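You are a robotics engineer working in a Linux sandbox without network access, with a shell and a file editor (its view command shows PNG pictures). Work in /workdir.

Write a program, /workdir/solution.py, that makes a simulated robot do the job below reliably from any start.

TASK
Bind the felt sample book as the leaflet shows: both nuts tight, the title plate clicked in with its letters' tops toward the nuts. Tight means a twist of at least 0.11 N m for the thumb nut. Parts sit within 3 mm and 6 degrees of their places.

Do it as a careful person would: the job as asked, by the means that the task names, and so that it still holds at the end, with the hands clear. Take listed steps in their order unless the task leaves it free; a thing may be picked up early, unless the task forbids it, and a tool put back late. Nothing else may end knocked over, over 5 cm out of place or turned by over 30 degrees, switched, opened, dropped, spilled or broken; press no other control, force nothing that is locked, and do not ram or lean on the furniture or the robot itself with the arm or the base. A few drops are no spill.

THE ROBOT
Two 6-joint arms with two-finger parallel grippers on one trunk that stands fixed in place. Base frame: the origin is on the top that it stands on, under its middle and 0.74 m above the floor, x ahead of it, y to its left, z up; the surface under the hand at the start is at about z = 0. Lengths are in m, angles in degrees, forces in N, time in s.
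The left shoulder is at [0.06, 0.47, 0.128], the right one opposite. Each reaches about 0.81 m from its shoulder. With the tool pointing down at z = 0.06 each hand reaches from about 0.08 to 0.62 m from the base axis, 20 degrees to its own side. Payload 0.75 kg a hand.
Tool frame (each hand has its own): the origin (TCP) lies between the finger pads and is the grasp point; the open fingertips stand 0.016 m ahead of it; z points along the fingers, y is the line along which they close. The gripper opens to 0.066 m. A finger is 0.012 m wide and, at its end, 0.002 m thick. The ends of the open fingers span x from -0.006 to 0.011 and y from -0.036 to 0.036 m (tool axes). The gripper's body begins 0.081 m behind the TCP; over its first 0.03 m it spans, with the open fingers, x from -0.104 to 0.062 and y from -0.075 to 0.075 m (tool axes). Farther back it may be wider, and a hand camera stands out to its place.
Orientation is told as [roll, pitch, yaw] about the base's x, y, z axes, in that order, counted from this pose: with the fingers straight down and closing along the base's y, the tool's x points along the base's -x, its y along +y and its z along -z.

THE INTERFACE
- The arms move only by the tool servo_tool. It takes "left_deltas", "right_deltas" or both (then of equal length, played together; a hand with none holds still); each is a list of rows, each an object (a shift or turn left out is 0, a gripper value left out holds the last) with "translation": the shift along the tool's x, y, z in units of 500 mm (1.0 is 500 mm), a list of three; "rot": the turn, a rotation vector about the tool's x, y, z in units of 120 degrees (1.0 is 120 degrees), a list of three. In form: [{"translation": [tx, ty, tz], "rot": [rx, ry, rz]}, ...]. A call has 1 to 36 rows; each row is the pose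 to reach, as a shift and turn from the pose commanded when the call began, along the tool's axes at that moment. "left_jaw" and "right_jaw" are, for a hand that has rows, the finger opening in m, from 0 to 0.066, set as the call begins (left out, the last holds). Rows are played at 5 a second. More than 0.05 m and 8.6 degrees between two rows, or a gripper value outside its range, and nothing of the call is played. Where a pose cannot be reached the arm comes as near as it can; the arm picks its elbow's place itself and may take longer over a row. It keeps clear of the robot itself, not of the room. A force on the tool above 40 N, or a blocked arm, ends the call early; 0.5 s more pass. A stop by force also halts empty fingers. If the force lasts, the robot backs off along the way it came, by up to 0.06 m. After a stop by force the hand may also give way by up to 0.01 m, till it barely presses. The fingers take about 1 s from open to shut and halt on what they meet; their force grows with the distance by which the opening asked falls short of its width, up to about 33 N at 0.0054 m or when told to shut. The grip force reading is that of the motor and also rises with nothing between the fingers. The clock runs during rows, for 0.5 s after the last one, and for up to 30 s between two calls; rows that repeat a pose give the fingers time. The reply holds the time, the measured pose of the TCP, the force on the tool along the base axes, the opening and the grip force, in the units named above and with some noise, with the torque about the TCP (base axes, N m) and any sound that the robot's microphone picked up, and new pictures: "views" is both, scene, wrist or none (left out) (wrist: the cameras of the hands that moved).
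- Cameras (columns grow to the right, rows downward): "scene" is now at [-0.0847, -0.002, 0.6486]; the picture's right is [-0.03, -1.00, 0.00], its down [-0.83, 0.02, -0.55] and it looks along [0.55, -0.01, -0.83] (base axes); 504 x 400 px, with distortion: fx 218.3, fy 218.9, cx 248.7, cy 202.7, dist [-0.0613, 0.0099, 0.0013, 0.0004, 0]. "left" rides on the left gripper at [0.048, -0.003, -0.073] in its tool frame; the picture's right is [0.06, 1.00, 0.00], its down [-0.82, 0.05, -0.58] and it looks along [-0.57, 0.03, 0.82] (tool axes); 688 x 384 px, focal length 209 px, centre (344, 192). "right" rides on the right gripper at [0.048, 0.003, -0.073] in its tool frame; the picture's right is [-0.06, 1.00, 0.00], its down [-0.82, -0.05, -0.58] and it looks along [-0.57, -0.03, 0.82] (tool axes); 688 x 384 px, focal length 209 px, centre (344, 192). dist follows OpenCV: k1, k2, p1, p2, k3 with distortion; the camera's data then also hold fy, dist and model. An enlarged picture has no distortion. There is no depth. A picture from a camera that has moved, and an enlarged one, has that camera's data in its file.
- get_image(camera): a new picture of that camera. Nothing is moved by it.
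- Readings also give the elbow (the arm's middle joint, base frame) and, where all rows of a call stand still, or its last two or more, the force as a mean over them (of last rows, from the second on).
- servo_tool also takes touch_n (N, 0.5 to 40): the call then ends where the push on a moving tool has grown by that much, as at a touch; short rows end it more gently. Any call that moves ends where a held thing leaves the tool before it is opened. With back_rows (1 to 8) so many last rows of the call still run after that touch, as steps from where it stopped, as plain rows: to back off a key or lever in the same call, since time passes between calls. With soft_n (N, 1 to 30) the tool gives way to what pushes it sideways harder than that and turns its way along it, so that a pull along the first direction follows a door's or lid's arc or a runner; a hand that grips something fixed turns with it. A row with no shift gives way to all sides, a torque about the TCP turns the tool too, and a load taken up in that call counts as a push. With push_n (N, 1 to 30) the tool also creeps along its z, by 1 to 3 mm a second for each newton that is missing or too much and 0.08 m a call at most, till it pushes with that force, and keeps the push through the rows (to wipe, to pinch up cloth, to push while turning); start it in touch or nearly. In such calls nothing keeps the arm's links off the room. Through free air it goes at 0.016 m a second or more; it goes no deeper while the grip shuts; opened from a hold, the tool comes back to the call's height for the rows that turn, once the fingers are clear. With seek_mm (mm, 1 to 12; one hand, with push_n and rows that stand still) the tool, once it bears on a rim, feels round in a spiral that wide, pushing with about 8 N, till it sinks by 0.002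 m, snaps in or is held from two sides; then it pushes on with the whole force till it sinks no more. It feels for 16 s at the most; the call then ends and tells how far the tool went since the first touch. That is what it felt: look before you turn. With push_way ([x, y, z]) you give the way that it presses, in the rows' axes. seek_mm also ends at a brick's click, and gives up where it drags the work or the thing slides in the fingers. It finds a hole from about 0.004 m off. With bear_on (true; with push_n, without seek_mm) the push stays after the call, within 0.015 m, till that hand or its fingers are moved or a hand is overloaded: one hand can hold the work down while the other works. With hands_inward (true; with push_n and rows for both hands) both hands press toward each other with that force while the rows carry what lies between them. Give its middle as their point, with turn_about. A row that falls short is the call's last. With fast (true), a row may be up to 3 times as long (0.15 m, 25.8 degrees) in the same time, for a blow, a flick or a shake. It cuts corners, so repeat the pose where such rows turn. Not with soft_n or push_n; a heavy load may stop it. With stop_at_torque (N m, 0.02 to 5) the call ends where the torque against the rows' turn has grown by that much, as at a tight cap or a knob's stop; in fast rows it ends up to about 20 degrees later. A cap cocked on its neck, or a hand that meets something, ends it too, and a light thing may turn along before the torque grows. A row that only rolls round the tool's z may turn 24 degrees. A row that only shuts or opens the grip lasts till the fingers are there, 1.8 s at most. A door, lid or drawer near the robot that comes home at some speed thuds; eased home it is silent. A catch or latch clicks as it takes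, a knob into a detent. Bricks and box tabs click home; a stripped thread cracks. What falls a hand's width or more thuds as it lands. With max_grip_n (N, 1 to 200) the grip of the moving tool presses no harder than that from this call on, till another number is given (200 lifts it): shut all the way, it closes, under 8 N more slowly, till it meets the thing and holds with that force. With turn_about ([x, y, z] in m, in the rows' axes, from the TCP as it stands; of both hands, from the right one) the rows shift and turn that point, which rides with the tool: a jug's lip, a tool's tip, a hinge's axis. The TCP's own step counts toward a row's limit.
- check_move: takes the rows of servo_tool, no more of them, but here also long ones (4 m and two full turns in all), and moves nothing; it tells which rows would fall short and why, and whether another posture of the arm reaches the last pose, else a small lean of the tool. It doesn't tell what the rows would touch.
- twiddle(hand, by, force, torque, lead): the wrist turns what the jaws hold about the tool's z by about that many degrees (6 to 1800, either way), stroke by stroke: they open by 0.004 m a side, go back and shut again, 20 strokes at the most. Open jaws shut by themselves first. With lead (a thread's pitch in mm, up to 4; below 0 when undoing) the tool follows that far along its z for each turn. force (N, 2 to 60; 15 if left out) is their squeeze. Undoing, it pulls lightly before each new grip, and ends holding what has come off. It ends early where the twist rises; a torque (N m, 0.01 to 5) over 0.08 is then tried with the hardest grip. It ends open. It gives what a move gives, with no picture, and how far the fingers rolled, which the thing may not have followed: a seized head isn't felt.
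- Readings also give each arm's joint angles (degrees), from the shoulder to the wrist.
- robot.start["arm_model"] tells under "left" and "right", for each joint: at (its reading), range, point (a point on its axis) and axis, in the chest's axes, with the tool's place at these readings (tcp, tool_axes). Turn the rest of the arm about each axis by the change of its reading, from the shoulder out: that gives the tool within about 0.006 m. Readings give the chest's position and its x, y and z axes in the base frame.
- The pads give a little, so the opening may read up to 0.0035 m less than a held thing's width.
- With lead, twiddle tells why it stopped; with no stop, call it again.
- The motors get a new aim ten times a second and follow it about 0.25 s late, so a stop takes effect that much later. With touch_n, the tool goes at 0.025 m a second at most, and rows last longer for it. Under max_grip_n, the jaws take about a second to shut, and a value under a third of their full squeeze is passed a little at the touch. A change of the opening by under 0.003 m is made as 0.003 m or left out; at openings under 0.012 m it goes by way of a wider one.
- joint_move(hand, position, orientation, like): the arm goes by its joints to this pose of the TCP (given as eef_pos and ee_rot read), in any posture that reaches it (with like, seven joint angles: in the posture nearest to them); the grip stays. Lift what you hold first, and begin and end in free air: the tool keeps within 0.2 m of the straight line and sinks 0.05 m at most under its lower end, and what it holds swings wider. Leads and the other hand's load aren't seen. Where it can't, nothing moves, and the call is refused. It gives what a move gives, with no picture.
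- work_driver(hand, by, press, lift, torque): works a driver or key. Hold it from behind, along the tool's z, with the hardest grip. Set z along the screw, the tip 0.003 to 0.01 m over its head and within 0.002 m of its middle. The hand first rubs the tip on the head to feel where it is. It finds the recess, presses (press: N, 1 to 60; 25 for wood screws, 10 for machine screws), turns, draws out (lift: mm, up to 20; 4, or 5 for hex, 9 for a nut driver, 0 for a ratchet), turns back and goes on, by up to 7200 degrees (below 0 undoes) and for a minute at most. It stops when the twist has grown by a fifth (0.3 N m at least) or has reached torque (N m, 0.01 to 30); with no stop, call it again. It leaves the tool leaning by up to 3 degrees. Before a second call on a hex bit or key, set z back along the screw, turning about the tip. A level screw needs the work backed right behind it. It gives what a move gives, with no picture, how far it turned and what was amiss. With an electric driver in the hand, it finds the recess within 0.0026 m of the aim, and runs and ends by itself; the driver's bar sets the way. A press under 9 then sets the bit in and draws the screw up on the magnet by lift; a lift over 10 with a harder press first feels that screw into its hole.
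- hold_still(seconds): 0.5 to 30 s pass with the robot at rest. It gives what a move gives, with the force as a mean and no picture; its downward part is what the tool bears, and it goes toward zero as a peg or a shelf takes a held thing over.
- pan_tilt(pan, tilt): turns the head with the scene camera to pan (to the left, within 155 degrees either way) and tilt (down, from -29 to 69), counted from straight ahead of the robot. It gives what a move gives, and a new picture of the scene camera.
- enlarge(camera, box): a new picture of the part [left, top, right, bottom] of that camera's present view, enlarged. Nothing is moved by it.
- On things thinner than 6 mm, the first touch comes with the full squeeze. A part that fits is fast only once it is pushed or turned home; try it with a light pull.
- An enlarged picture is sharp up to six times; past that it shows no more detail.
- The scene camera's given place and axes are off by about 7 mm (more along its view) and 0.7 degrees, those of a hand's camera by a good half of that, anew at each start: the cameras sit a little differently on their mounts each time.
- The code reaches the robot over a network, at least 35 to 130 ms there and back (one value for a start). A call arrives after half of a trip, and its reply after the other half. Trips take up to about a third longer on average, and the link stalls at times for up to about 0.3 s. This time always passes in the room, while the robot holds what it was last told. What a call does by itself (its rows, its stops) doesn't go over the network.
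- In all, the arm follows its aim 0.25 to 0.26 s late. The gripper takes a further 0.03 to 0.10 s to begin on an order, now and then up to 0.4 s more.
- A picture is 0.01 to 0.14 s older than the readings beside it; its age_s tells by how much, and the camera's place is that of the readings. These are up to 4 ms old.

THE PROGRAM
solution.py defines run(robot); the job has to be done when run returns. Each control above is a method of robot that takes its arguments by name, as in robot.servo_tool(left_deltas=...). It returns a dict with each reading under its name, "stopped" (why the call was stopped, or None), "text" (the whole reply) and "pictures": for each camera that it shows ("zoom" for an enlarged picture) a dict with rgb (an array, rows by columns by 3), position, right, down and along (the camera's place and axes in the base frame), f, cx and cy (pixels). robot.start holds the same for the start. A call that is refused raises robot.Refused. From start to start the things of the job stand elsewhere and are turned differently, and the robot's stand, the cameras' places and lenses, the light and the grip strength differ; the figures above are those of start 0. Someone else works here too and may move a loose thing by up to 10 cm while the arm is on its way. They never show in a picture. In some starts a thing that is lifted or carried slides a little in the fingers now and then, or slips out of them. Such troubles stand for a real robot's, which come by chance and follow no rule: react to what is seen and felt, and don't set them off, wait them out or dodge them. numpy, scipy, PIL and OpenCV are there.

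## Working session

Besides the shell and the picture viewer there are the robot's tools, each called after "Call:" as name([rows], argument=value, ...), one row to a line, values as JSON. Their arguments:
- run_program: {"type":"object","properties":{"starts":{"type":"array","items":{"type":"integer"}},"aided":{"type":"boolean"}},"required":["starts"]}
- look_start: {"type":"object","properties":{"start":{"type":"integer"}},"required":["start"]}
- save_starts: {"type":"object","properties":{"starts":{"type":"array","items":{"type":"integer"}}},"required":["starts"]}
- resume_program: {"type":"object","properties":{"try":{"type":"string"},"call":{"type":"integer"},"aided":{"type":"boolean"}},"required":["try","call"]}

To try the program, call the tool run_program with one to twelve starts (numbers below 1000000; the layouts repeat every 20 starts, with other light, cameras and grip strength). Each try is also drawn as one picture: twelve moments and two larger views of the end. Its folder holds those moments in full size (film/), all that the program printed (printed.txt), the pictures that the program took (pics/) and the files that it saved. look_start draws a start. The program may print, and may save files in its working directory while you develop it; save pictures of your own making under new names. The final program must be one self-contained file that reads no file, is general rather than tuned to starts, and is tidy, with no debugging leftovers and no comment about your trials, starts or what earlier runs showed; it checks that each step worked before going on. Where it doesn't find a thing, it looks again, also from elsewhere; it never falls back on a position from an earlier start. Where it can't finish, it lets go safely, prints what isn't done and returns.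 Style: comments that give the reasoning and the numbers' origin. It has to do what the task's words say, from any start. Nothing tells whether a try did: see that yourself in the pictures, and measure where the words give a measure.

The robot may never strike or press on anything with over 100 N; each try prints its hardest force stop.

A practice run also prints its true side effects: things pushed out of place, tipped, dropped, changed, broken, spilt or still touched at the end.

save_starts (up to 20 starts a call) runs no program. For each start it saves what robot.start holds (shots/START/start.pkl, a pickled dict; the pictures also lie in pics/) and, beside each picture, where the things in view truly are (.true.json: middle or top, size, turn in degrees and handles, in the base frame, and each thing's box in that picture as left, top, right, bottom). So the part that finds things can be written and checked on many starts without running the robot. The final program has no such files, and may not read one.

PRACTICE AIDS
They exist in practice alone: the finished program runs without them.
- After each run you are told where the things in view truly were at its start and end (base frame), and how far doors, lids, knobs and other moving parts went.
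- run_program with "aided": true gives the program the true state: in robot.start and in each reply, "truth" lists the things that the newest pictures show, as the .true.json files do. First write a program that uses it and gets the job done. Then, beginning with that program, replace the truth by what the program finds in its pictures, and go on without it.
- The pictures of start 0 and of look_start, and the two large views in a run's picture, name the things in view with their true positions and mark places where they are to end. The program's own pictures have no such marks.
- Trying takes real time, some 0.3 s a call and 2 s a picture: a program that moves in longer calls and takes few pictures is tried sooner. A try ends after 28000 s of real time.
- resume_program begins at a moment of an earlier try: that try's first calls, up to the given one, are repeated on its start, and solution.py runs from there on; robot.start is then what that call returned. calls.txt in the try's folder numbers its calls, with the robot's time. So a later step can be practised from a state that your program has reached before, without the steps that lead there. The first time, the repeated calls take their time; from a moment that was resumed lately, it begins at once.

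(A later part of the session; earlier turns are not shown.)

```bash
cd /workdir && cat src/b_kit.py && cat src/c_arm.py
```

```text
# ---------------------------------------------------------------- the kit
# Sizes (mm) and colours were measured in close pictures of the kit. The board's axes:
# x away from the robot, y to the left, origin on the table under its middle. A part with
# holes has its origin on its underside, midway between the holes.

TABLE, BOARD, RIM, WOOD = (130, 130, 126), (78, 78, 76), (42, 38, 36), (108, 82, 54)
CARD, STRIP, BRASS, BLACK = (132, 131, 124), (96, 76, 52), (105, 76, 16), (20, 20, 20)
FELTS = {"green": (34, 82, 34), "blue": (28, 50, 112), "red": (112, 28, 26),
         "yellow": (140, 108, 18), "pink": (130, 72, 86)}  # in the leaflet's order
LEAF_PLACES = [(-72, 175), (108, -175), (108, 175), (-72, -175), (18, 175)]
COVER_PLACE = (18, -175)
SPACER_PLACES = [(-90, 335), (-90, -335), (90, 335), (0, -335), (0, 335)]
HOLES = [(0, 40, 3.3), (0, -40, 3.3)]
BOARD_TOP, RAIL_TOP, POST_TOP = 12 * MM, 20 * MM, 42 * MM  # the posts from the back's underside
RESTING = spread_of([0.3, 0.3, 0.15], [0.1, 0.1, 0.15])  # how far a thing at rest may be off
IN_NEST = spread_of([0.7, 0.7, 0.1], [0.1, 0.1, 0.6])  # the back cover has 1 mm of play


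class Part(Thing):
    """A thing to be handled. T is None while it is lost, and `last` is where it was last known.

    It is gripped across `width` at `middle`, with the fingers' lowest corner `bite` below
    its underside, and it adds `rise` to the stack.
    """

    play = spread_of([0.35, 0.35, 0.4], [0.2, 0.6, 0.35])  # 6 mm holes on 5 mm posts
    yaw_step, look_alike = 4, (0, np.pi)
    # How it may lie, as (head start in edges met, tilt, spread): flat is the likeliest.
    postures = [(10, np.zeros(3), spread_of([3, 3, 0.2], [0.2, 0.2, 3]))] + [
        (0, np.array([x, y, 0]) * DEG, spread_of(5, [6, 10, 4])) for x in (0, -14, 14) for y in (0, -25, 25)]

    def __init__(self, name, solids, T, middle, width, rise, bite=1.7):
        super().__init__(name, solids, T, RESTING)
        self.middle, self.width, self.rise, self.bite = np.array(middle) * MM, width * MM, rise * MM, bite * MM
        self.last, self.seat = T[:3, 3], None  # seat: its place in the back cover's axes

    def lose(self):
        if self.T is not None:
            self.T, self.last, self.rides = None, self.T[:3, 3], None


class Nut(Part):
    play = spread_of([0.15, 0.15, 1], 0.5)
    yaw_step, look_alike = 360, (0,)
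    postures = [(5, np.array([tilt, 0, 0]), spread_of([3, 3, 0.2], 0.2)) for tilt in (0, np.pi)] + [
        (0, np.array([np.cos(way), np.sin(way), 0]) * tilt * DEG, spread_of([3, 3, 1], 12))
        for tilt in (90, 55, 135) for way in np.arange(10) * np.pi / 5]

    def __init__(self, near):
        super().__init__("thumb nut", nut_solids(), near, (0, 0, 8.1), 18, 13)
        self.lose()  # the nuts have no fixed place


def board_solids():
    solids = [box((-600, 600), (-900, 900), (-10, 0), TABLE, edges=False),
              box((-140, 140), (-415, 415), (0, 12), RIM),
              box((-136, 136), (-415, 415), (11, 12.5), BOARD),
              box((141, 400), (-260, 260), (0, 0.5), 0.6 * np.array(TABLE), edges=False)]  # in the leaflet's shade
    for s in (-1, 1):
        for x, y in SPACER_PLACES:
            solids.append(box((x - 14, x + 14), (y + s * 46, y + s * 54), (12, 20), WOOD))
        for x, y in LEAF_PLACES + [COVER_PLACE]:
            solids.append(box((x - 34.5, x - 8.5), (y + s * 41, y + s * 49), (12, 20), WOOD))
        solids.append(box((86, 114), (s * 12, s * 20), (12, 20), WOOD))
        solids.append(drum(35, s * 40, [(2, 12), (2, 19)], 0.8 * np.array(WOOD), sides=12))
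        for t in (-1, 1):  # the corners of the nest
            solids.append(box((t * 28.3 - 60, t * 36 - 60), (s * 55.7, s * 77), (12, 15), WOOD))
            solids.append(box((t * 14.7 - 60, t * 36 - 60), (s * 69.3, s * 77), (12, 15), WOOD))
    return solids


def leaflet_solids():
    return [Solid([(x, y, z) for x, z in ((162, 0), (172, 0), (358, 266), (348, 266)) for y in (-230, 230)],
                  TABLE, edges=False)]


def leaf_solids(number, felt):
    return [box((-44, 8), (-57, 65), (0, 2), CARD, holes=HOLES),
            box((-40.8, -11.1), (-52.8, 61), (1.5, 4.6), felt),
            box((8 - 10.4 * number, -2.4 - 10.4 * number), (-68, -57), (0, 2), felt, edges=False)]


def cover_solids():
    frame = [box((-27 + s * 10.4, -27 + s * 12.1), (-28.3, 36.3), (2, 5), BRASS) for s in (-1, 1)]
    frame += [box((-39.1, -14.9), (4 + s * 30.5, 4 + s * 32.3), (2, 5), BRASS) for s in (-1, 1)]
    return [box((-44, 8), (-57, 65), (0, 3), (20, 54, 52), holes=HOLES)] + frame


def back_solids():
    posts = [drum(0, y, [(2.5, 4), (2.5, 40.9), (1.6, 42)], BRASS) for _, y, _ in HOLES]
    return [box((-46, 10), (-69, 69), (0, 4.8), (34, 36, 42))] + posts


def nut_solids():
    """Collar, knurled head and top, and the bore's two dark mouths. The head mirrors the dark ground."""
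    return [drum(0, 0, [(6.2, 0), (6.2, 2.2)], BRASS),
            drum(0, 0, [(6.2, 1.8), (8.9, 3.8), (8.9, 11.9)], 0.75 * np.array(BRASS), sides=24),
            drum(0, 0, [(8.9, 11.9), (7.7, 13)], BRASS, sides=24),
            *[drum(0, 0, [(r, z - 0.03), (r, z + 0.03)], (30, 22, 8)) for r, z in ((3.5, 0), (2.7, 13))]]


def finger_solids(opening):
    """The fingers, from the middle of their ends: true to shape for 20 mm, masked beyond."""
    solids = []
    for s in (-1, 1):
        def level(z, xs, ys):
            return [(x, s * (opening / MM / 2 + y), z) for x in xs for y in ys]
        solids += [Solid(level(0, (-1.25, 8.85), (0, 1.55)) + level(-20, (-8.8, 12.6), (2.1, 10.6)), BLACK),
                   Solid(level(-15, (-7.7, 12.3), (1, 9)) + level(-80, (-37, 25), (5, 42)), None),
                   Solid(level(-58, (-19, 28), (16, 110)) + level(-85, (-19, 28), (16, 110)), None)]
    return solids


def hand_solids(narrow, wide):
    """The room that the hand takes while its fingers go between two openings, with 1.5 mm to spare."""
    solids = [box((-104, 62), (-75, 75), (-127, -97), None), box((-45, 45), (-45, 45), (-230, -127), None),
              box((28, 67), (-25, 25), (-110, -76), None)]  # body, wrist and camera
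    for s in (-1, 1):
        def level(z, xs, thickness):
            return [(x, s * y, z) for x in xs for y in (narrow / MM / 2, wide / MM / 2 + thickness)]
        solids += [Solid(level(0, (-2.7, 10.3), 3) + level(-20, (-10.3, 14.1), 12), None),
                   Solid(level(-20, (-10.3, 14.1), 12) + level(-85, (-38, 28), 43), None)]
    return solids


class Kit:
    """Everything on the board, where it is believed to be."""

    def __init__(self, T):
        def at(x, y, z=RAIL_TOP / MM):
            return T @ pose(at=np.array([x, y, z]) * MM)
        self.board = Thing("board", board_solids(), T)
        self.leaflet = Thing("leaflet", leaflet_solids(), T)
        self.back = Part("back cover", back_solids(), at(-42, 0, 12), (-18, 0, 0), 56, 5)
        self.pages = []  # bottom to top, as the leaflet shows them
        for number, (colour, felt) in enumerate(FELTS.items()):
            self.pages += [
                Part(f"{colour} leaf", leaf_solids(number, felt), at(*LEAF_PLACES[number]), (-18, 0, 0), 52, 2),
                Part(f"spacer {number + 1}", [box((-8, 8), (-57, 57), (0, 2.9), STRIP, holes=HOLES)],
                     at(*SPACER_PLACES[number]), (0, 0, 0), 16, 3)]
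        self.cover = Part("front cover", cover_solids(), at(*COVER_PLACE), (-18, 0, 0), 52, 3, bite=0.4)
        self.pages.append(self.cover)
        for page, height in zip(self.pages, np.cumsum([part.rise for part in [self.back, *self.pages]])):
            page.seat = pose(at=height * UP)
        self.plate = Part("title plate", [box((-10, 10), (-30, 30), (0, 5.7), (135, 135, 132))],
                          at(100, 0), (0, 0, 0), 20, 6, bite=-1.8)
        self.plate.seat = self.cover.seat @ pose(at=np.array([-27, 4, 3]) * MM)
        self.nuts = [Nut(at(60, 0)), Nut(at(60, 0))]

    def things(self):
        return [t for t in (self.board, self.leaflet, self.back, *self.pages, self.plate, *self.nuts) if t.T is not None]

    def seated(self, part):
        """Whether the part lies in its seat, in any way round that has the same shape."""
        if part.seat is None:
            return False
        there = apply(self.back.T @ part.seat, part.shape())
        return np.linalg.norm(part.corners()[:, None] - there, axis=2).min(1).max() < 3 * MM

    def bind(self, part):
        """From now on the part is taken to lie in its seat and to move with the back cover."""
        part.T, part.rides = self.back.T @ part.seat, self.back
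        self.disturb()

    def disturb(self):
        """After a touch the book may stand anywhere in its play, and its upper parts in theirs."""
        self.back.spread = IN_NEST
        bound = [t for t in self.things() if t.rides is self.back]
        buried = [t for t in bound if t in self.pages][:-2]
        for part in bound:
            part.T, part.spread = self.back.T @ part.seat, None if part in buried else part.play

    def within(self, points):
        """The space where parts are sought: the board and the table around it, up to the leaflet."""
        local = apply(inverse(self.board.T), points)
        return (local[..., 0] > -0.26) & (local[..., 0] < 0.172) & (np.abs(local[..., 1]) < 0.5)


# ---------------------------------------------------------------- an arm

JOINTS = [0, 1, 3, 4, 5, 6]  # the third of the seven readings is no joint
TIPS = pose(at=(0, 0, 16 * MM))  # "tool" below is the middle of the finger ends, 16 mm past the TCP
FINGERS_DOWN = np.diag([-1.0, 1.0, -1.0])
ROLL = np.eye(6)[5]  # the last joint, here counted anticlockwise as seen from behind either hand
SUBSETS = [np.flatnonzero([k >> j & 1 for j in range(6)]) for k in range(1, 64)]

# What lies between an arm's readings and the truth, as standard deviations: the arm's
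# stand, its joints' zeros, their flex per metre of lever, the camera's seat on its mount,
# and a rest that changes with the posture.
STAND, ZEROS, FLEX, MOUNT, REST = slice(0, 6), slice(6, 12), slice(12, 18), slice(18, 24), slice(24, 30)
REST_SPREAD = spread_of(0.6, 0.1)
ERROR_SPREAD = block_diag(spread_of([14, 12, 1.5], [0.2, 0.2, 1]),
                          np.diag((np.array([1.5, 1, 1, 3, 2.5, 3, 0.1, 2, 2, 2, 2, 0.1]) * DEG) ** 2),
                          spread_of([0.6, 0.6, 0.3], 0.5), REST_SPREAD)

# Measured in free air: a joint hangs below its command by SAG per metre of lever, and friction
# holds it STICKING + GRINDING * lever short of there. It lands within about SCATTER.
SAG = np.array([0, 2.05, 1.6, 0, 0, 0]) * DEG
STICKING = np.array([0.2, 0.15, 0.2, 0.16, 0.2, 0.17]) * DEG
GRINDING = np.array([0, 1.4, 1.0, 0, 0, 0]) * DEG
SAG_LOAD = 8  # N on the hand bend the joints as far as SAG
SCATTER = 0.17 * DEG

# The elbow reads 11 degrees when the arm is straight. Plans keep 25 mm of reach in hand for
# the way there and for aligning, and 10 degrees of roll.
STRETCHED, BENT, ROLLED = 16 * DEG, 45 * DEG, 160 * DEG


class Arm:
    """One arm. Poses are true ones: its pictures teach it how far off its readings are."""

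    def __init__(self, robot, side):
        self.robot, self.side, self.sign = robot, side, 1 if side == "left" else -1
        start, model = robot.start, robot.start["arm_model"][side]
        chest = pose(np.transpose(start["chest axes"]), start["chest position"])
        self.mirror = np.where(ROLL, -np.sign(np.dot(model["axis"][-1], model["tool_axes"][2])), 1)
        self.home = np.array(model["at"])[JOINTS] * DEG * self.mirror
        self.limits = np.sort(np.array(model["range"])[JOINTS] * DEG * self.mirror[:, None])
        self.points = apply(chest, np.array(model["point"])[JOINTS])
        self.axes = unit(np.array(model["axis"])[JOINTS] @ chest[:3, :3].T) * self.mirror[:, None]
        self.end = chest @ pose(np.transpose(model["tool_axes"]), model["tcp"])
        self.end[:3, :3] = turn(turn_vector(self.end[:3, :3]))
        self.errors, self.spread = np.zeros(len(ERROR_SPREAD)), ERROR_SPREAD.copy()
        self.trim = np.zeros((2, 6))  # learnt extra lead for each joint, going down and going up
        self.held = self.grip = self.taken_from = None
        self.heard = ""
        self.read(start)
        self.looked_from = self.aim = self.easy = self.q
        self.sent = self.chain(self.q)[0]
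        self.field = View(start["pictures"][side], camera_pose(start["pictures"][side]))
        self.mount = inverse(self.sent) @ self.field.T
        self.eye = inverse(TIPS) @ self.mount

    def chain(self, q):
        """The TCP as the robot reads it at these joint angles, and its Jacobian."""
        moved, axes, points = np.eye(4), np.empty((6, 3)), np.empty((6, 3))
        for j, rot in enumerate(turn(self.axes * (q - self.home)[:, None])):
            axes[j], points[j] = moved[:3, :3] @ self.axes[j], apply(moved, self.points[j])
            moved = moved @ pose(rot, self.points[j] - rot @ self.points[j])
        T = moved @ self.end
        return T, np.vstack([np.cross(axes, T[:3, 3] - points).T, axes.T])

    def read(self, reply):
        self.reply, self.opening = reply, reply[f"{self.side}_opening"]
        self.heard += reply.get("heard") or ""
        self.q = np.array(reply[f"{self.side}_joint angles"])[JOINTS] * DEG * self.mirror
        rot = Rotation.from_euler("xyz", reply[f"{self.side}_ee_rot"], degrees=True).as_matrix()
        self.refine(pose(rot @ FINGERS_DOWN, reply[f"{self.side}_eef_pos"]), 1)

    def refine(self, tcp, trust):
        """The joints read to 0.1 degree only; the TCP's reading refines them about fivefold."""
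        T, jacobian = self.chain(self.q)
        weight = 1 / leeway_of(1, 1)
        self.q = self.q + np.linalg.lstsq(np.vstack([jacobian * weight[:, None], np.eye(6) * trust / DEG]),
                                          np.r_[gap(tcp, T) * weight, np.zeros(6)], rcond=None)[0]

    def picture(self, around=None):
        """A picture from the hand, enlarged up to threefold around the points if any are given."""
        if around is None:
            picture = self.robot.get_image(camera=self.side)["pictures"][self.side]
        else:
            self.field.T, size = self.camera(), self.field.size
            pixels = self.field.project(around)
            half = size / 2 * np.clip(np.max((np.ptp(pixels, axis=0) + 30) / size), 1 / 3, 1)
            middle = np.clip((pixels.min(0) + pixels.max(0)) / 2, half, size - half)
            box = np.r_[middle - half, middle + half].round().astype(int).tolist()
            picture = self.robot.enlarge(camera=self.side, box=box)["pictures"]["zoom"]
        self.refine(camera_pose(picture) @ inverse(self.mount), 0.1)  # a joint may have slipped meanwhile
        return picture

    def tool(self, q=None, errors=None):
        q, errors = self.q if q is None else q, self.errors if errors is None else errors
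        bent = q + errors[ZEROS] + errors[FLEX] * self.chain(q)[1][2]
        return nudged(nudged(np.eye(4), errors[STAND]) @ self.chain(bent)[0] @ TIPS, errors[REST])

    def camera(self, errors=None):
        errors = self.errors if errors is None else errors
        return self.tool(errors=errors) @ nudged(np.eye(4), errors[MOUNT]) @ self.eye

    def camera_doubt(self):
        """How the camera's pose depends on the errors, and its spread before a new picture."""
        keep = np.ones(len(self.errors))
        keep[REST] = np.exp(-np.linalg.norm((self.q - self.looked_from)[:5]) / (40 * DEG) - 0.01)
        self.errors, self.spread, self.looked_from = self.errors * keep, self.spread * np.outer(keep, keep), self.q
        self.spread[REST, REST] += REST_SPREAD * (1 - keep[-1] ** 2)
        now = self.camera()
        slopes = np.column_stack([gap(self.camera(self.errors + 1e-6 * e), now) / 1e-6 for e in np.eye(len(keep))])
        return slopes, slopes @ self.spread @ slopes.T + spread_of(0.05, 0.02)

    def learn(self, slopes, before, seen_from, after):
        """A Kalman update from where a picture turned out to be taken."""
        gain = self.spread @ slopes.T @ np.linalg.inv(before)
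        self.errors = self.errors + gain @ gap(seen_from, self.camera())
        self.spread = self.spread - gain @ (before - after) @ gain.T

    def slopes(self, q, point):
        """The Jacobian of a point that moves with the tool."""
        T, jacobian = self.chain(q + self.errors[ZEROS])
        jacobian[:3] += np.cross(jacobian[3:].T, point - T[:3, 3]).T
        return jacobian

    def solve(self, goal, q):
        """Joint angles near q that bring the tool to goal, or None if that is out of reach."""
        left = self.tool(q)[:3, :3].T @ goal[:3, :3]
        q = q - ROLL * np.arctan2(left[1, 0] - left[0, 1], left[0, 0] + left[1, 1])  # or the wrist might flip
        for _ in range(25):
            T = self.tool(q)
            step = np.linalg.lstsq(self.slopes(q, T[:3, 3]), gap(goal, T), rcond=1e-4)[0]
            q = q + step / max(1, np.abs(step).max() / 0.3)
            if np.abs(step).max() < 1e-4:
                q[5] = (q[5] + np.pi) % (2 * np.pi) - np.pi
                inside = np.all((q > self.limits[:, 0] + 4 * DEG) & (q < self.limits[:, 1] - 4 * DEG))
                return q if inside and min(q[2], q[4]) > STRETCHED else None
        return None

    def reaches(self, goal):
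        q = self.solve(goal, self.easy)
        return q is not None and q[2] > BENT and abs(q[5]) < ROLLED

    def command(self, q, way):
        """What to ask of the joints so that they get to q, moving each the given way (-1 to 1)."""
        lever = -self.chain(q)[1][2]
        lead = STICKING + GRINDING * np.abs(lever) + np.where(way > 0, self.trim[1], self.trim[0])
        return q - SAG * lever + way * lead + (1 - np.abs(way)) * (self.trim[1] - self.trim[0]) / 2

    def play(self, aims, jaw=None, **options):
        """Send joint commands as rows. Rows count from the last commanded pose, so that is tracked."""
        for first in range(0, len(aims), 36):
            poses = [self.chain(aim)[0] for aim in aims[first:first + 36]]
            steps = [inverse(self.sent) @ T for T in poses]
            options[f"{self.side}_deltas"] = [
                {"translation": (D[:3, 3] / 0.5).tolist(), "rot": (turn_vector(D[:3, :3]) / (120 * DEG)).tolist()}
                for D in steps]
            if jaw is not None:
                options[f"{self.side}_jaw"] = float(jaw)
            try:
                self.read(self.robot.servo_tool(**options))
            except self.robot.Refused as refusal:
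                raise Setback(refusal) from refusal
            self.sent, self.aim = poses[-1], aims[first + len(poses) - 1]
            if self.reply["stopped"]:
                self.sent, self.aim = self.chain(self.q)[0], self.q  # a stop leaves the command where the arm is
                raise Setback(self.reply["stopped"])

    def hold(self, rows=1, jaw=None, **options):
        self.play([self.aim] * rows, jaw, **options)

    def roll(self, by):
        """Turn the last joint alone, within the 24 degrees that such a row may have."""
        count = int(abs(by) / (23 * DEG)) + 1
        self.play([self.aim + ROLL * by * k / count for k in range(1, count + 1)])

    def bend(self, force):
        """What to add to the joints' command so that the hand bears straight down with this force.

        Asking for a deeper pose would push sideways too, through the wrist.
        """
        return -SAG * self.chain(self.q)[1][2] * force / SAG_LOAD

    def press(self, force):
        self.play([self.command(self.q, np.sign(self.bend(1))) + self.bend(force)] * 3)

    def twist(self):
        """The torque that resists a clockwise roll."""
        return -np.dot(self.reply[f"{self.side}_torque"], self.chain(self.q)[0][:3, 2])

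    def resync(self):
        """A joint move is the one way to give the commanded pose outright; this one stays in place."""
        self.aim = self.command(self.q, np.zeros(6))
        self.sent = self.chain(self.aim)[0]
        angles = Rotation.from_matrix(self.sent[:3, :3] @ FINGERS_DOWN).as_euler("xyz", degrees=True)
        self.read(self.robot.joint_move(hand=self.side, position=self.sent[:3, 3].tolist(),
                                        orientation=angles.tolist()))

    def follow(self, path, touching=False, **options):
        """Lead the joints along a path, then ease off to where friction holds them best."""
        start, goal = self.q, path[-1]
        way = np.clip(np.diff([start, *path], axis=0) / (0.08 * DEG), -1, 1)
        aims = [self.command(q, w) for q, w in zip(path, way)]
        idle = np.all(np.array(path) == start, axis=0)
        aims = [np.where(idle, self.aim, aim) for aim in aims + aims[-1:] + [self.command(goal, 0 * goal)]]
        self.play(aims, **options)
        if not touching:
            for j in np.flatnonzero(np.abs(way[-1]) == 1):
                up = int(way[-1, j] > 0)
                self.trim[up, j] = np.clip(self.trim[up, j] + 0.3 * (goal - self.q)[j] * way[-1, j],
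                                           -STICKING[j], 2 * STICKING[j] + 0.5 * GRINDING[j])

    def move(self, *goals, pace=25 * MM, **options):
        """Straight lines through the goals, at most `pace` and 6 degrees a row.

        The roll is led by its joint, so it goes the way round that keeps within its range.
        """
        def joints(goal, near):
            q = self.solve(goal, near)
            if q is None:
                raise Setback(f"the {self.side} arm cannot reach {goal[:3, 3].round(3)}")
            return q

        def rolled(T, angle):
            return T @ pose(turn(-UP * angle))

        path = [self.q]
        for goal in goals:
            first, last = path[-1][5], joints(goal, path[-1])[5]
            start = rolled(self.tool(path[-1]), -first)
            step = gap(rolled(goal, -last), start)
            count = int(max(np.linalg.norm(step[:3]) / pace,
                            (np.linalg.norm(step[3:]) + abs(last - first)) / (7 * DEG))) + 1
            for share in np.arange(1, count + 1) / count:
                path.append(joints(rolled(nudged(start, step * share), first + share * (last - first)), path[-1]))
        self.follow(path[1:], **options)

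    def nudge(self, goal, frame, leeway, **options):
        """One small step of tool @ frame toward goal, by the joints that leave the least error.

        Every joint that moves adds its scatter, so the long levers stay still where they can.
        """
        now = self.tool() @ frame
        slopes, miss = self.slopes(self.q, now[:3, 3]) / leeway[:, None], gap(goal, now) / leeway
        best = None
        for subset in SUBSETS:
            part = slopes[:, subset]
            step = np.linalg.solve(part.T @ part + np.eye(len(subset)) / (4 * DEG) ** 2, part.T @ miss)
            cost = np.sum((part @ step - miss) ** 2) + np.sum(part ** 2) * SCATTER ** 2
            if best is None or cost < best[0]:
                best = cost, subset, step
        q = self.q.copy()
        q[best[1]] += best[2]
        self.follow([q], **options)

    def settle(self, goal, frame, leeway, tries=12, **options):
        """Nudge until within the leeway (shifts and turns about the base's axes).

        A tilt gets twice its leeway, as mending it takes the joints that scatter most.
        """
        for _ in range(tries):
            if np.all(np.abs(gap(goal, self.tool() @ frame)) < leeway * [1, 1, 1, 2, 2, 1]):
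                return True
            self.nudge(goal, frame, leeway, **options)
        return False


class Setback(Exception):
    """A step did not work out."""


def leeway_of(shift, turning):
    return np.sqrt(np.diag(spread_of(shift, turning)))
```

```bash
cd /workdir && sed -n 1,330p src/d_job.py
```

```text
# ---------------------------------------------------------------- the job

WIDE_OPEN = 0.066
CRUISE = 0.075  # the posts' tips stand 0.054 m high
PAD = np.array([3.8, 0, 0]) * MM  # the middle of a finger's end lies a little off the wrist's axis
IN_GRIP = spread_of([2.5, 0.7, 1.2], [1.5, 3.5, 1])  # tool axes: flat pads leave sliding and pivoting
END_RADIUS = 6.5 * MM  # from the middle of a finger's end to its corners, with some room
SPINS = [turn(UP * angle * DEG) for angle in sorted(range(-180, 180, 20), key=abs)]
PITCH, LEAD_IN = 0.9 * MM, 4.5 * MM  # as seen; a nut sinks this far onto a post before it bites
STROKE = 135 * DEG  # either way; after three quarters of a turn the pads centre the nut the other way too
TIGHT = 0.17  # N m beyond the wrist's friction: the 0.11 asked, and three times the reading's noise
SURE = 40  # edges met less edges missed, in a close picture; a part that is there scores 50 to 200
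TIPS_BOX = [258, 108, 430, 204]  # the part of a hand camera's picture that holds the finger ends


def find_board(view):
    """Slide and turn the pattern of the coloured parts over the table until the hues agree."""
    pixel = 4 * MM
    table = from_above(np.array([0.35, 0, 0.024]), pixel, 400)
    pixels = view.project(table.on_level(all_pixels(table), 0.024))
    hues = tones(sample(view.smooth(1), pixels))[..., 1:]
    hues = (hues - np.median(hues[view.holds(pixels)], axis=0)) * view.holds(pixels)[..., None]
    model = from_above(np.array([0, 0, 0.024]), pixel, 220)
    pattern = np.nan_to_num(tones(render(model, Kit(np.eye(4)).things(), all_pixels(model))[0]))[..., 1:]
    pattern = (pattern - pattern.mean((0, 1))).astype(np.float32)
    found = []
    for yaw in np.arange(-90, 90, 1.5):
        turned = cv2.warpAffine(pattern, cv2.getRotationMatrix2D(tuple(model.centre), yaw, 1), tuple(model.size))
        _, score, _, corner = cv2.minMaxLoc(cv2.matchTemplate(hues.astype(np.float32), turned, cv2.TM_CCORR))
        found.append((score / np.sum(pattern ** 2), yaw, corner))
    score, yaw, corner = max(found)
    return level_pose(table.on_level(corner + model.centre, 0.024) * [1, 1, 0], yaw * DEG), score


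def pointing(across, lean):
    """Tool axes for fingers that close along `across`, leaning so that the camera's side goes down."""
    return np.column_stack([np.cross(across, -UP), across, -UP]) @ turn([0, -lean, 0])


def raised(T, height):
    return pose(T[:3, :3], T[:3, 3] + height * UP)


def gape(part):
    return min(WIDE_OPEN, part.width + 0.014)


class Binder:
    def __init__(self, robot):
        self.robot = robot
        self.arms = [Arm(robot, "left"), Arm(robot, "right")]
        self.kit = self.working = None

    def park(self, arm, **options):
        """Over the bare table beside the trunk, out of the other arm's way and the head's view."""
        rest = pose(pointing(np.array([arm.sign, 0.0, 0]), 0), (0.14, arm.sign * 0.28, 0.15))
        now = arm.tool()
        arm.move(raised(now, max(0, CRUISE - now[2, 3])), rest, pace=35 * MM, **options)
        self.working = None

    def find_fingers(self, arm):
        """The camera sits differently at each start: find the finger ends in its view, against the bare table."""
        behind = Thing("table", [box((-300, 300), (-300, 300), (100, 110), TABLE, edges=False)], np.eye(4))
        for before, y in ((0.07, 0.26), (0.09, 0.22), (0.11, 0.18)):
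            spot = (self.kit.board.corners()[8:16, 0].min() - before, arm.sign * y, 0.08)
            arm.move(pose(pointing(np.array([arm.sign, 0.0, 0]), 0), spot), jaw=0.038)
            view = View(self.robot.enlarge(camera=arm.side, box=TIPS_BOX)["pictures"]["zoom"], arm.eye)
            fingers = Thing("fingers", finger_solids(arm.opening), np.eye(4), spread_of(3, 0.25))
            ends = outline(view, fingers, 12)[0]
            fingers.T = pose(at=dark_shift(view, ends[ends[:, 2] > -0.012], 0.02))
            edges, _ = fit(view, [fingers, behind], [fingers], [(4, 4), (2, 4), (1, 4), (1, 3)])
            print("fingers", edges.met.mean(), (inverse(fingers.T) @ arm.eye)[:3, 3] / MM)
            if edges.met.mean() > 0.75:
                arm.eye = inverse(fingers.T) @ arm.eye
                return
        raise Setback(f"the {arm.side} camera does not show its fingers")

    def surroundings(self, arm):
        return self.kit.things() + [Thing("fingers", finger_solids(arm.opening), arm.tool(), rides=CAMERA)]

    def look(self, arm, around=None):
        """Take a picture with a hand's camera and correct the arm and the things by it.

        The view's `found` lists the things whose edges are where they are now believed to be.
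        """
        picture = arm.picture(around)
        slopes, before = arm.camera_doubt()
        view, things, held = View(picture, arm.camera()), self.surroundings(arm), arm.held
        if held:
            held.T, held.spread = arm.tool() @ arm.grip, turned_spread(IN_GRIP, arm.tool()[:3, :3])
        free = [t for t in things if t.spread is not None and view.holds(view.project(t.corners())).any()]
        marks = [self.kit.board] + [t for t in free if t is not held]
        # The landmarks lie about 0.15 m from the camera.
        blur = view.f * np.sqrt(np.linalg.eigvalsh(before[:3, :3] / 0.15 ** 2 + before[3:, 3:])[-1])
        if coarse_levels(blur):
            fit(view, things, [], coarse_levels(blur), before, marks)
        for thing in free:
            if coarse_levels(view.blur(thing)):
                fit(view, things, [thing], coarse_levels(view.blur(thing)))
        edges, after = fit(view, things, free, [(1, 4), (1, 2)], before, marks)
        arm.learn(slopes, before, view.T, after[:6, :6])
        if held:
            arm.grip = inverse(arm.tool()) @ arm.camera() @ inverse(view.T) @ held.T
        self.note(arm, view, things, edges, blur)
        view.things, view.found = things, []
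        for k, thing in enumerate(free, 1):
            met = edges.met[edges.index == things.index(thing)]
            if met.sum() >= max(12, 0.55 * len(met)):
                view.found.append(thing)
                thing.spread = at_least(after[6 * k:6 * k + 6, 6 * k:6 * k + 6], RESTING)
        return view

    def can_be(self, arm, tool, part=None):
        """Whether the arm reaches this pose, with the hand clear of everything but the part it is after."""
        if not arm.reaches(tool):
            return False
        hand = Thing("hand", hand_solids(part.width, gape(part)) if part else hand_solids(0, WIDE_OPEN), tool)
        return all(clearance(hand, thing) > 0 for thing in self.kit.things() if thing is not part)

    def hover(self, spot, height, back=0.0, swing=0.0):
        """Bring the nearer hand's camera to face a spot from above, or slantwise from `back` before it."""
        arm = min(self.arms, key=lambda arm: np.linalg.norm(spot - arm.points[0]))
        across = turn(UP * swing) @ unit(np.cross(UP, spot - arm.points[0]))
        for lean in range(0, 50, 10):
            rot = pointing(across, lean * DEG)
            tool = pose(rot, spot - height * rot[:, 2] - back * np.cross(across, UP))
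            if self.can_be(arm, tool):
                self.travel(arm, tool, jaw=WIDE_OPEN)
                return arm
        return None

    def travel(self, arm, goal, **options):
        """Up, across above the posts, and down to the goal, with the other arm parked."""
        if self.working not in (None, arm):
            self.park(self.working)
        self.working, now = arm, arm.tool()
        arm.move(*[raised(T, CRUISE - T[2, 3]) for T in (now, goal) if T[2, 3] < CRUISE], goal, **options)

    def find(self, part):
        """Look for a lost part: where it was last known, then over the whole board, nearest first."""
        spots = apply(self.kit.board.T, [(x * MM, y * MM, RAIL_TOP) for x in (-110, 0, 110) for y in range(-300, 301, 100)])
        near = np.r_[part.last[:2], RAIL_TOP]
        for spot in [near, *sorted(spots, key=lambda spot: np.linalg.norm(spot - near))]:
            arm = self.hover(spot, 0.12)
            if arm:
                for place, _, score in likely_places(self.look(arm), self.surroundings(arm), part, spot, self.kit.within):
                    print("  candidate", place / MM, score)
                    if self.recognise(part, place):
                        return
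        raise Setback(f"the {part.name} is nowhere to be seen")

    def recognise(self, part, place):
        """Look closely at a likely place, and from the side too, until one way of lying is left."""
        ways, around = [], place + 2 * (part.shape() - part.middle)
        for back, swing in ((0, 0), (0.13, 0), (0.13, 50), (0.13, -50)):
            arm = self.hover(place, 0.06, back, swing * DEG)
            if arm is None:
                continue
            view, others = self.look(arm, around), self.surroundings(arm)
            ways = weigh(view, others, part, ways)
            if not ways or ways[0][0] < SURE:
                places = likely_places(view, others, part, place, self.kit.within)
                if not places:
                    return False
                ways = ways_to_lie(view, others, part, *places[0][:2])
                if part.seat is not None and np.linalg.norm((self.kit.back.T[:3, 3] - place)[:2]) < 0.08:
                    ways.append((10, self.kit.back.T @ part.seat, part.play))
                ways = weigh(view, others, part, ways)
            print("  ways", [(int(w), int(np.arccos(T[2, 2]) / DEG)) for w, T, _ in ways[:8]], ways[0][1][:3, 3] / MM)
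            if ways[0][0] >= SURE and all(T[:3, 2] @ ways[0][1][:3, 2] > np.cos(15 * DEG) for _, T, _ in ways):
                break
        if ways and ways[0][0] >= SURE:
            _, part.T, part.spread = ways[0]
        return part.T is not None

    def prepare(self):
        board, score = find_board(View(self.robot.start["pictures"]["scene"],
                                       camera_pose(self.robot.start["pictures"]["scene"])))
        print("board", board[:3, 3], turn_vector(board[:3, :3]) / DEG, score)
        self.kit = Kit(board)
        for arm in self.arms:
            self.park(arm)
            arm.resync()
        for arm in self.arms:
            self.find_fingers(arm)
            for y, z in ((200, 170), (110, 110)):
                arm.move(board @ pose(pointing(np.array([arm.sign, 0.0, 0]), 0), np.array([-30, arm.sign * y, z]) * MM))
                self.look(arm)
            self.park(arm)

    # ------------------------------------------------------------ taking and leaving

    def by_nearness(self, T):
        return sorted(self.arms, key=lambda arm: np.linalg.norm(T[:3, 3] - arm.points[0]))

    def flat_grips(self, part):
        """Arms and tool poses (the part's axes) that close on a flat part's long edges, handiest first.

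        The wrist leans toward its own shoulder, which lengthens the reach. A part on rails
        is gripped past its underside, one on a bare surface with the finger ends down on that.
        """
        for bite in (part.bite, min(part.bite, -0.2 * MM)):
            for along in (0, 14, -14):
                for lean in (12, 20, 28, 36, -12) if bite == part.bite else (0, 12, 24, 36, -12):
                    for arm in self.by_nearness(part.T):
                        for side in (arm.sign, -arm.sign):
                            rot = pointing(np.array([side, 0.0, 0]), lean * DEG)
                            depth = bite - END_RADIUS * abs(np.sin(lean * DEG))
                            yield arm, pose(rot, part.middle + [0, along * MM, -depth] - rot @ PAD)

    def nut_grips(self, nut, leans):
        """Arms and tool poses (the nut's axes) that close on its head, square to its axis."""
        middle, axis = apply(nut.T, nut.middle), nut.T[:3, 2]
        for lean in leans:
            for arm in self.by_nearness(nut.T):
                if abs(axis[2]) > np.cos(10 * DEG):
                    acrosses = [spin @ unit(np.cross(UP, middle - arm.points[0])) for spin in SPINS]
                else:
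                    acrosses = [side * unit(np.cross(UP, axis)) for side in (1, -1)]
                for across in acrosses:
                    rot = pointing(across, lean * DEG)
                    yield arm, inverse(nut.T) @ pose(rot, middle + rot @ (3.5 * MM * UP - PAD))

    def choose(self, part, grips, goals):
        """The first grip that suits both where the part lies and one of its goals, with that goal."""
        for arm, grip in grips:
            if self.can_be(arm, part.T @ grip, part):
                for goal in goals(arm, grip):
                    if self.can_be(arm, goal @ grip, part):
                        return arm, grip, goal
        return None

    def pick(self, arm, part, grip):
        self.travel(arm, raised(part.T @ grip, 0.015 + part.rise), jaw=gape(part))
        part.spread = at_least(part.spread, spread_of([1, 1, 0.15], [0.1, 0.1, 1]))
        if part not in self.look(arm).found:
            raise Setback("it is not where it was")
        tool = part.T @ grip
        arm.move(raised(tool, 0.008), pace=8 * MM)
        arm.settle(tool, np.eye(4), leeway_of([1.2, 1.2, 0.7], [1.5, 1, 1]))
        hand = Thing("hand", hand_solids(part.width, gape(part)), tool)
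        if part in self.kit.pages and clearance(hand, self.kit.board) < 1 * MM:
            arm.nudge(raised(tool, -2 * MM), np.eye(4), leeway_of([1.2, 1.2, 0.7], 1.5), touching=True)
        arm.hold(1, jaw=0)
        print("  shut", arm.opening, inverse(part.T) @ arm.tool()[:, 3] / MM)
        if not -4 * MM < arm.opening - part.width < 1.5 * MM:  # the pads give by up to 3.5 mm
            raise Setback("the fingers missed it")
        arm.held, arm.grip, arm.taken_from, part.rides = part, inverse(arm.tool()) @ part.T, arm.tool(), CAMERA

    def release(self, arm, rise=0.04):
        """Open by 3.5 mm a side, which clears the neighbours, and draw straight up."""
        part, arm.held = arm.held, None
        part.T, part.rides = arm.tool() @ arm.grip, None
        arm.hold(2, jaw=part.width + 0.007)
        arm.move(raised(arm.tool(), rise), pace=12 * MM)

    def put_down(self, arm, tool):
        self.travel(arm, raised(tool, 0.01))
        arm.move(raised(tool, 0.004), pace=4 * MM)
        arm.settle(raised(tool, 0.001), np.eye(4), leeway_of([3, 3, 1], 2), touching=True)
        self.release(arm)

    def look_at_held(self, arm):
        """Find the held part and the book in one picture, so that the camera's own error drops out."""
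        part = arm.held
        part.T = arm.tool() @ arm.grip
        self.kit.disturb()
        was = self.kit.back.T, arm.grip
        found = part in self.look(arm, (part if part in self.kit.pages else self.kit.cover).corners()).found
        print("   back moved", gap(self.kit.back.T, was[0]) / leeway_of(1, 1), "grip", gap(arm.grip, was[1]) / leeway_of(1, 1))
        if not found:
            raise Setback("it is not in the fingers as it should be")

    def offset(self, arm, place):
        """How far the held part is from a place in the back cover's axes."""
        return gap(arm.tool() @ arm.grip, self.kit.back.T @ place)

    def engage(self, arm, entry, beside, aligned, sink=-0.005, under=-0.002):
        """Lower the held part to `sink` above an entry (back cover's axes); it has to be seen `under` that height.

        It first waits `beside` the entry, where it does not hide it from the camera.
        """
        def over(height, aside=0):
            return self.kit.back.T @ pose(at=height * UP + aside) @ entry

        def show(what):
            print("  ", what, self.offset(arm, entry) / leeway_of(1, 1), arm.reply[f"{arm.side}_force"])

        self.travel(arm, over(0.015, beside) @ inverse(arm.grip))
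        for _ in range(6):
            arm.move(over(0.007, beside) @ inverse(arm.grip), pace=8 * MM)
            self.look_at_held(arm)
            show("beside")
            arm.move(over(0.004) @ inverse(arm.grip), pace=8 * MM)
            arm.settle(over(0.0025), arm.grip, aligned, tries=25)
            show("aligned")
            for _ in range(3):  # a step down lands within about 1.5 mm
                arm.nudge(over(sink), arm.grip, aligned * [0.9, 0.9, 1.7, 2.5, 2, 0.9], touching=True)
                show("engaged")
                if self.offset(arm, entry)[2] < sink + 0.0025:
                    break
            if self.offset(arm, entry)[2] < under:
                self.look_at_held(arm)
                show("seen")
                if self.offset(arm, entry)[2] < under:
                    return
            arm.move(raised(arm.tool(), 0.008), touching=True)
        raise Setback("it does not go on")

    def check_seat(self, part):
        """The part has to show in its seat, and the cover not 2 mm above it, where the posts widen."""
        self.kit.bind(part)
        if part is self.kit.cover:
            part.spread = at_least(part.spread, spread_of([0.1, 0.1, 3], [2, 2, 0.1]))
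        view = self.look(self.working, self.kit.back.corners())
        share, off = presence(view, view.things, part), gap(part.T, self.kit.back.T @ part.seat)
        print("  lies", part in view.found, f"{share:.2f}", off / leeway_of(1, 1))
        if share < 0.6 or part is self.kit.cover and off[2] > 0.7 * MM:
            part.rides = None
            raise Setback("it does not lie in its seat")

    # ------------------------------------------------------------ the pages

    def add_page(self, page):
        if self.kit.seated(page):  # it may have fallen into place
            with suppress(Setback):
                return self.check_seat(page)
        tips = pose(at=POST_TOP * UP)
```

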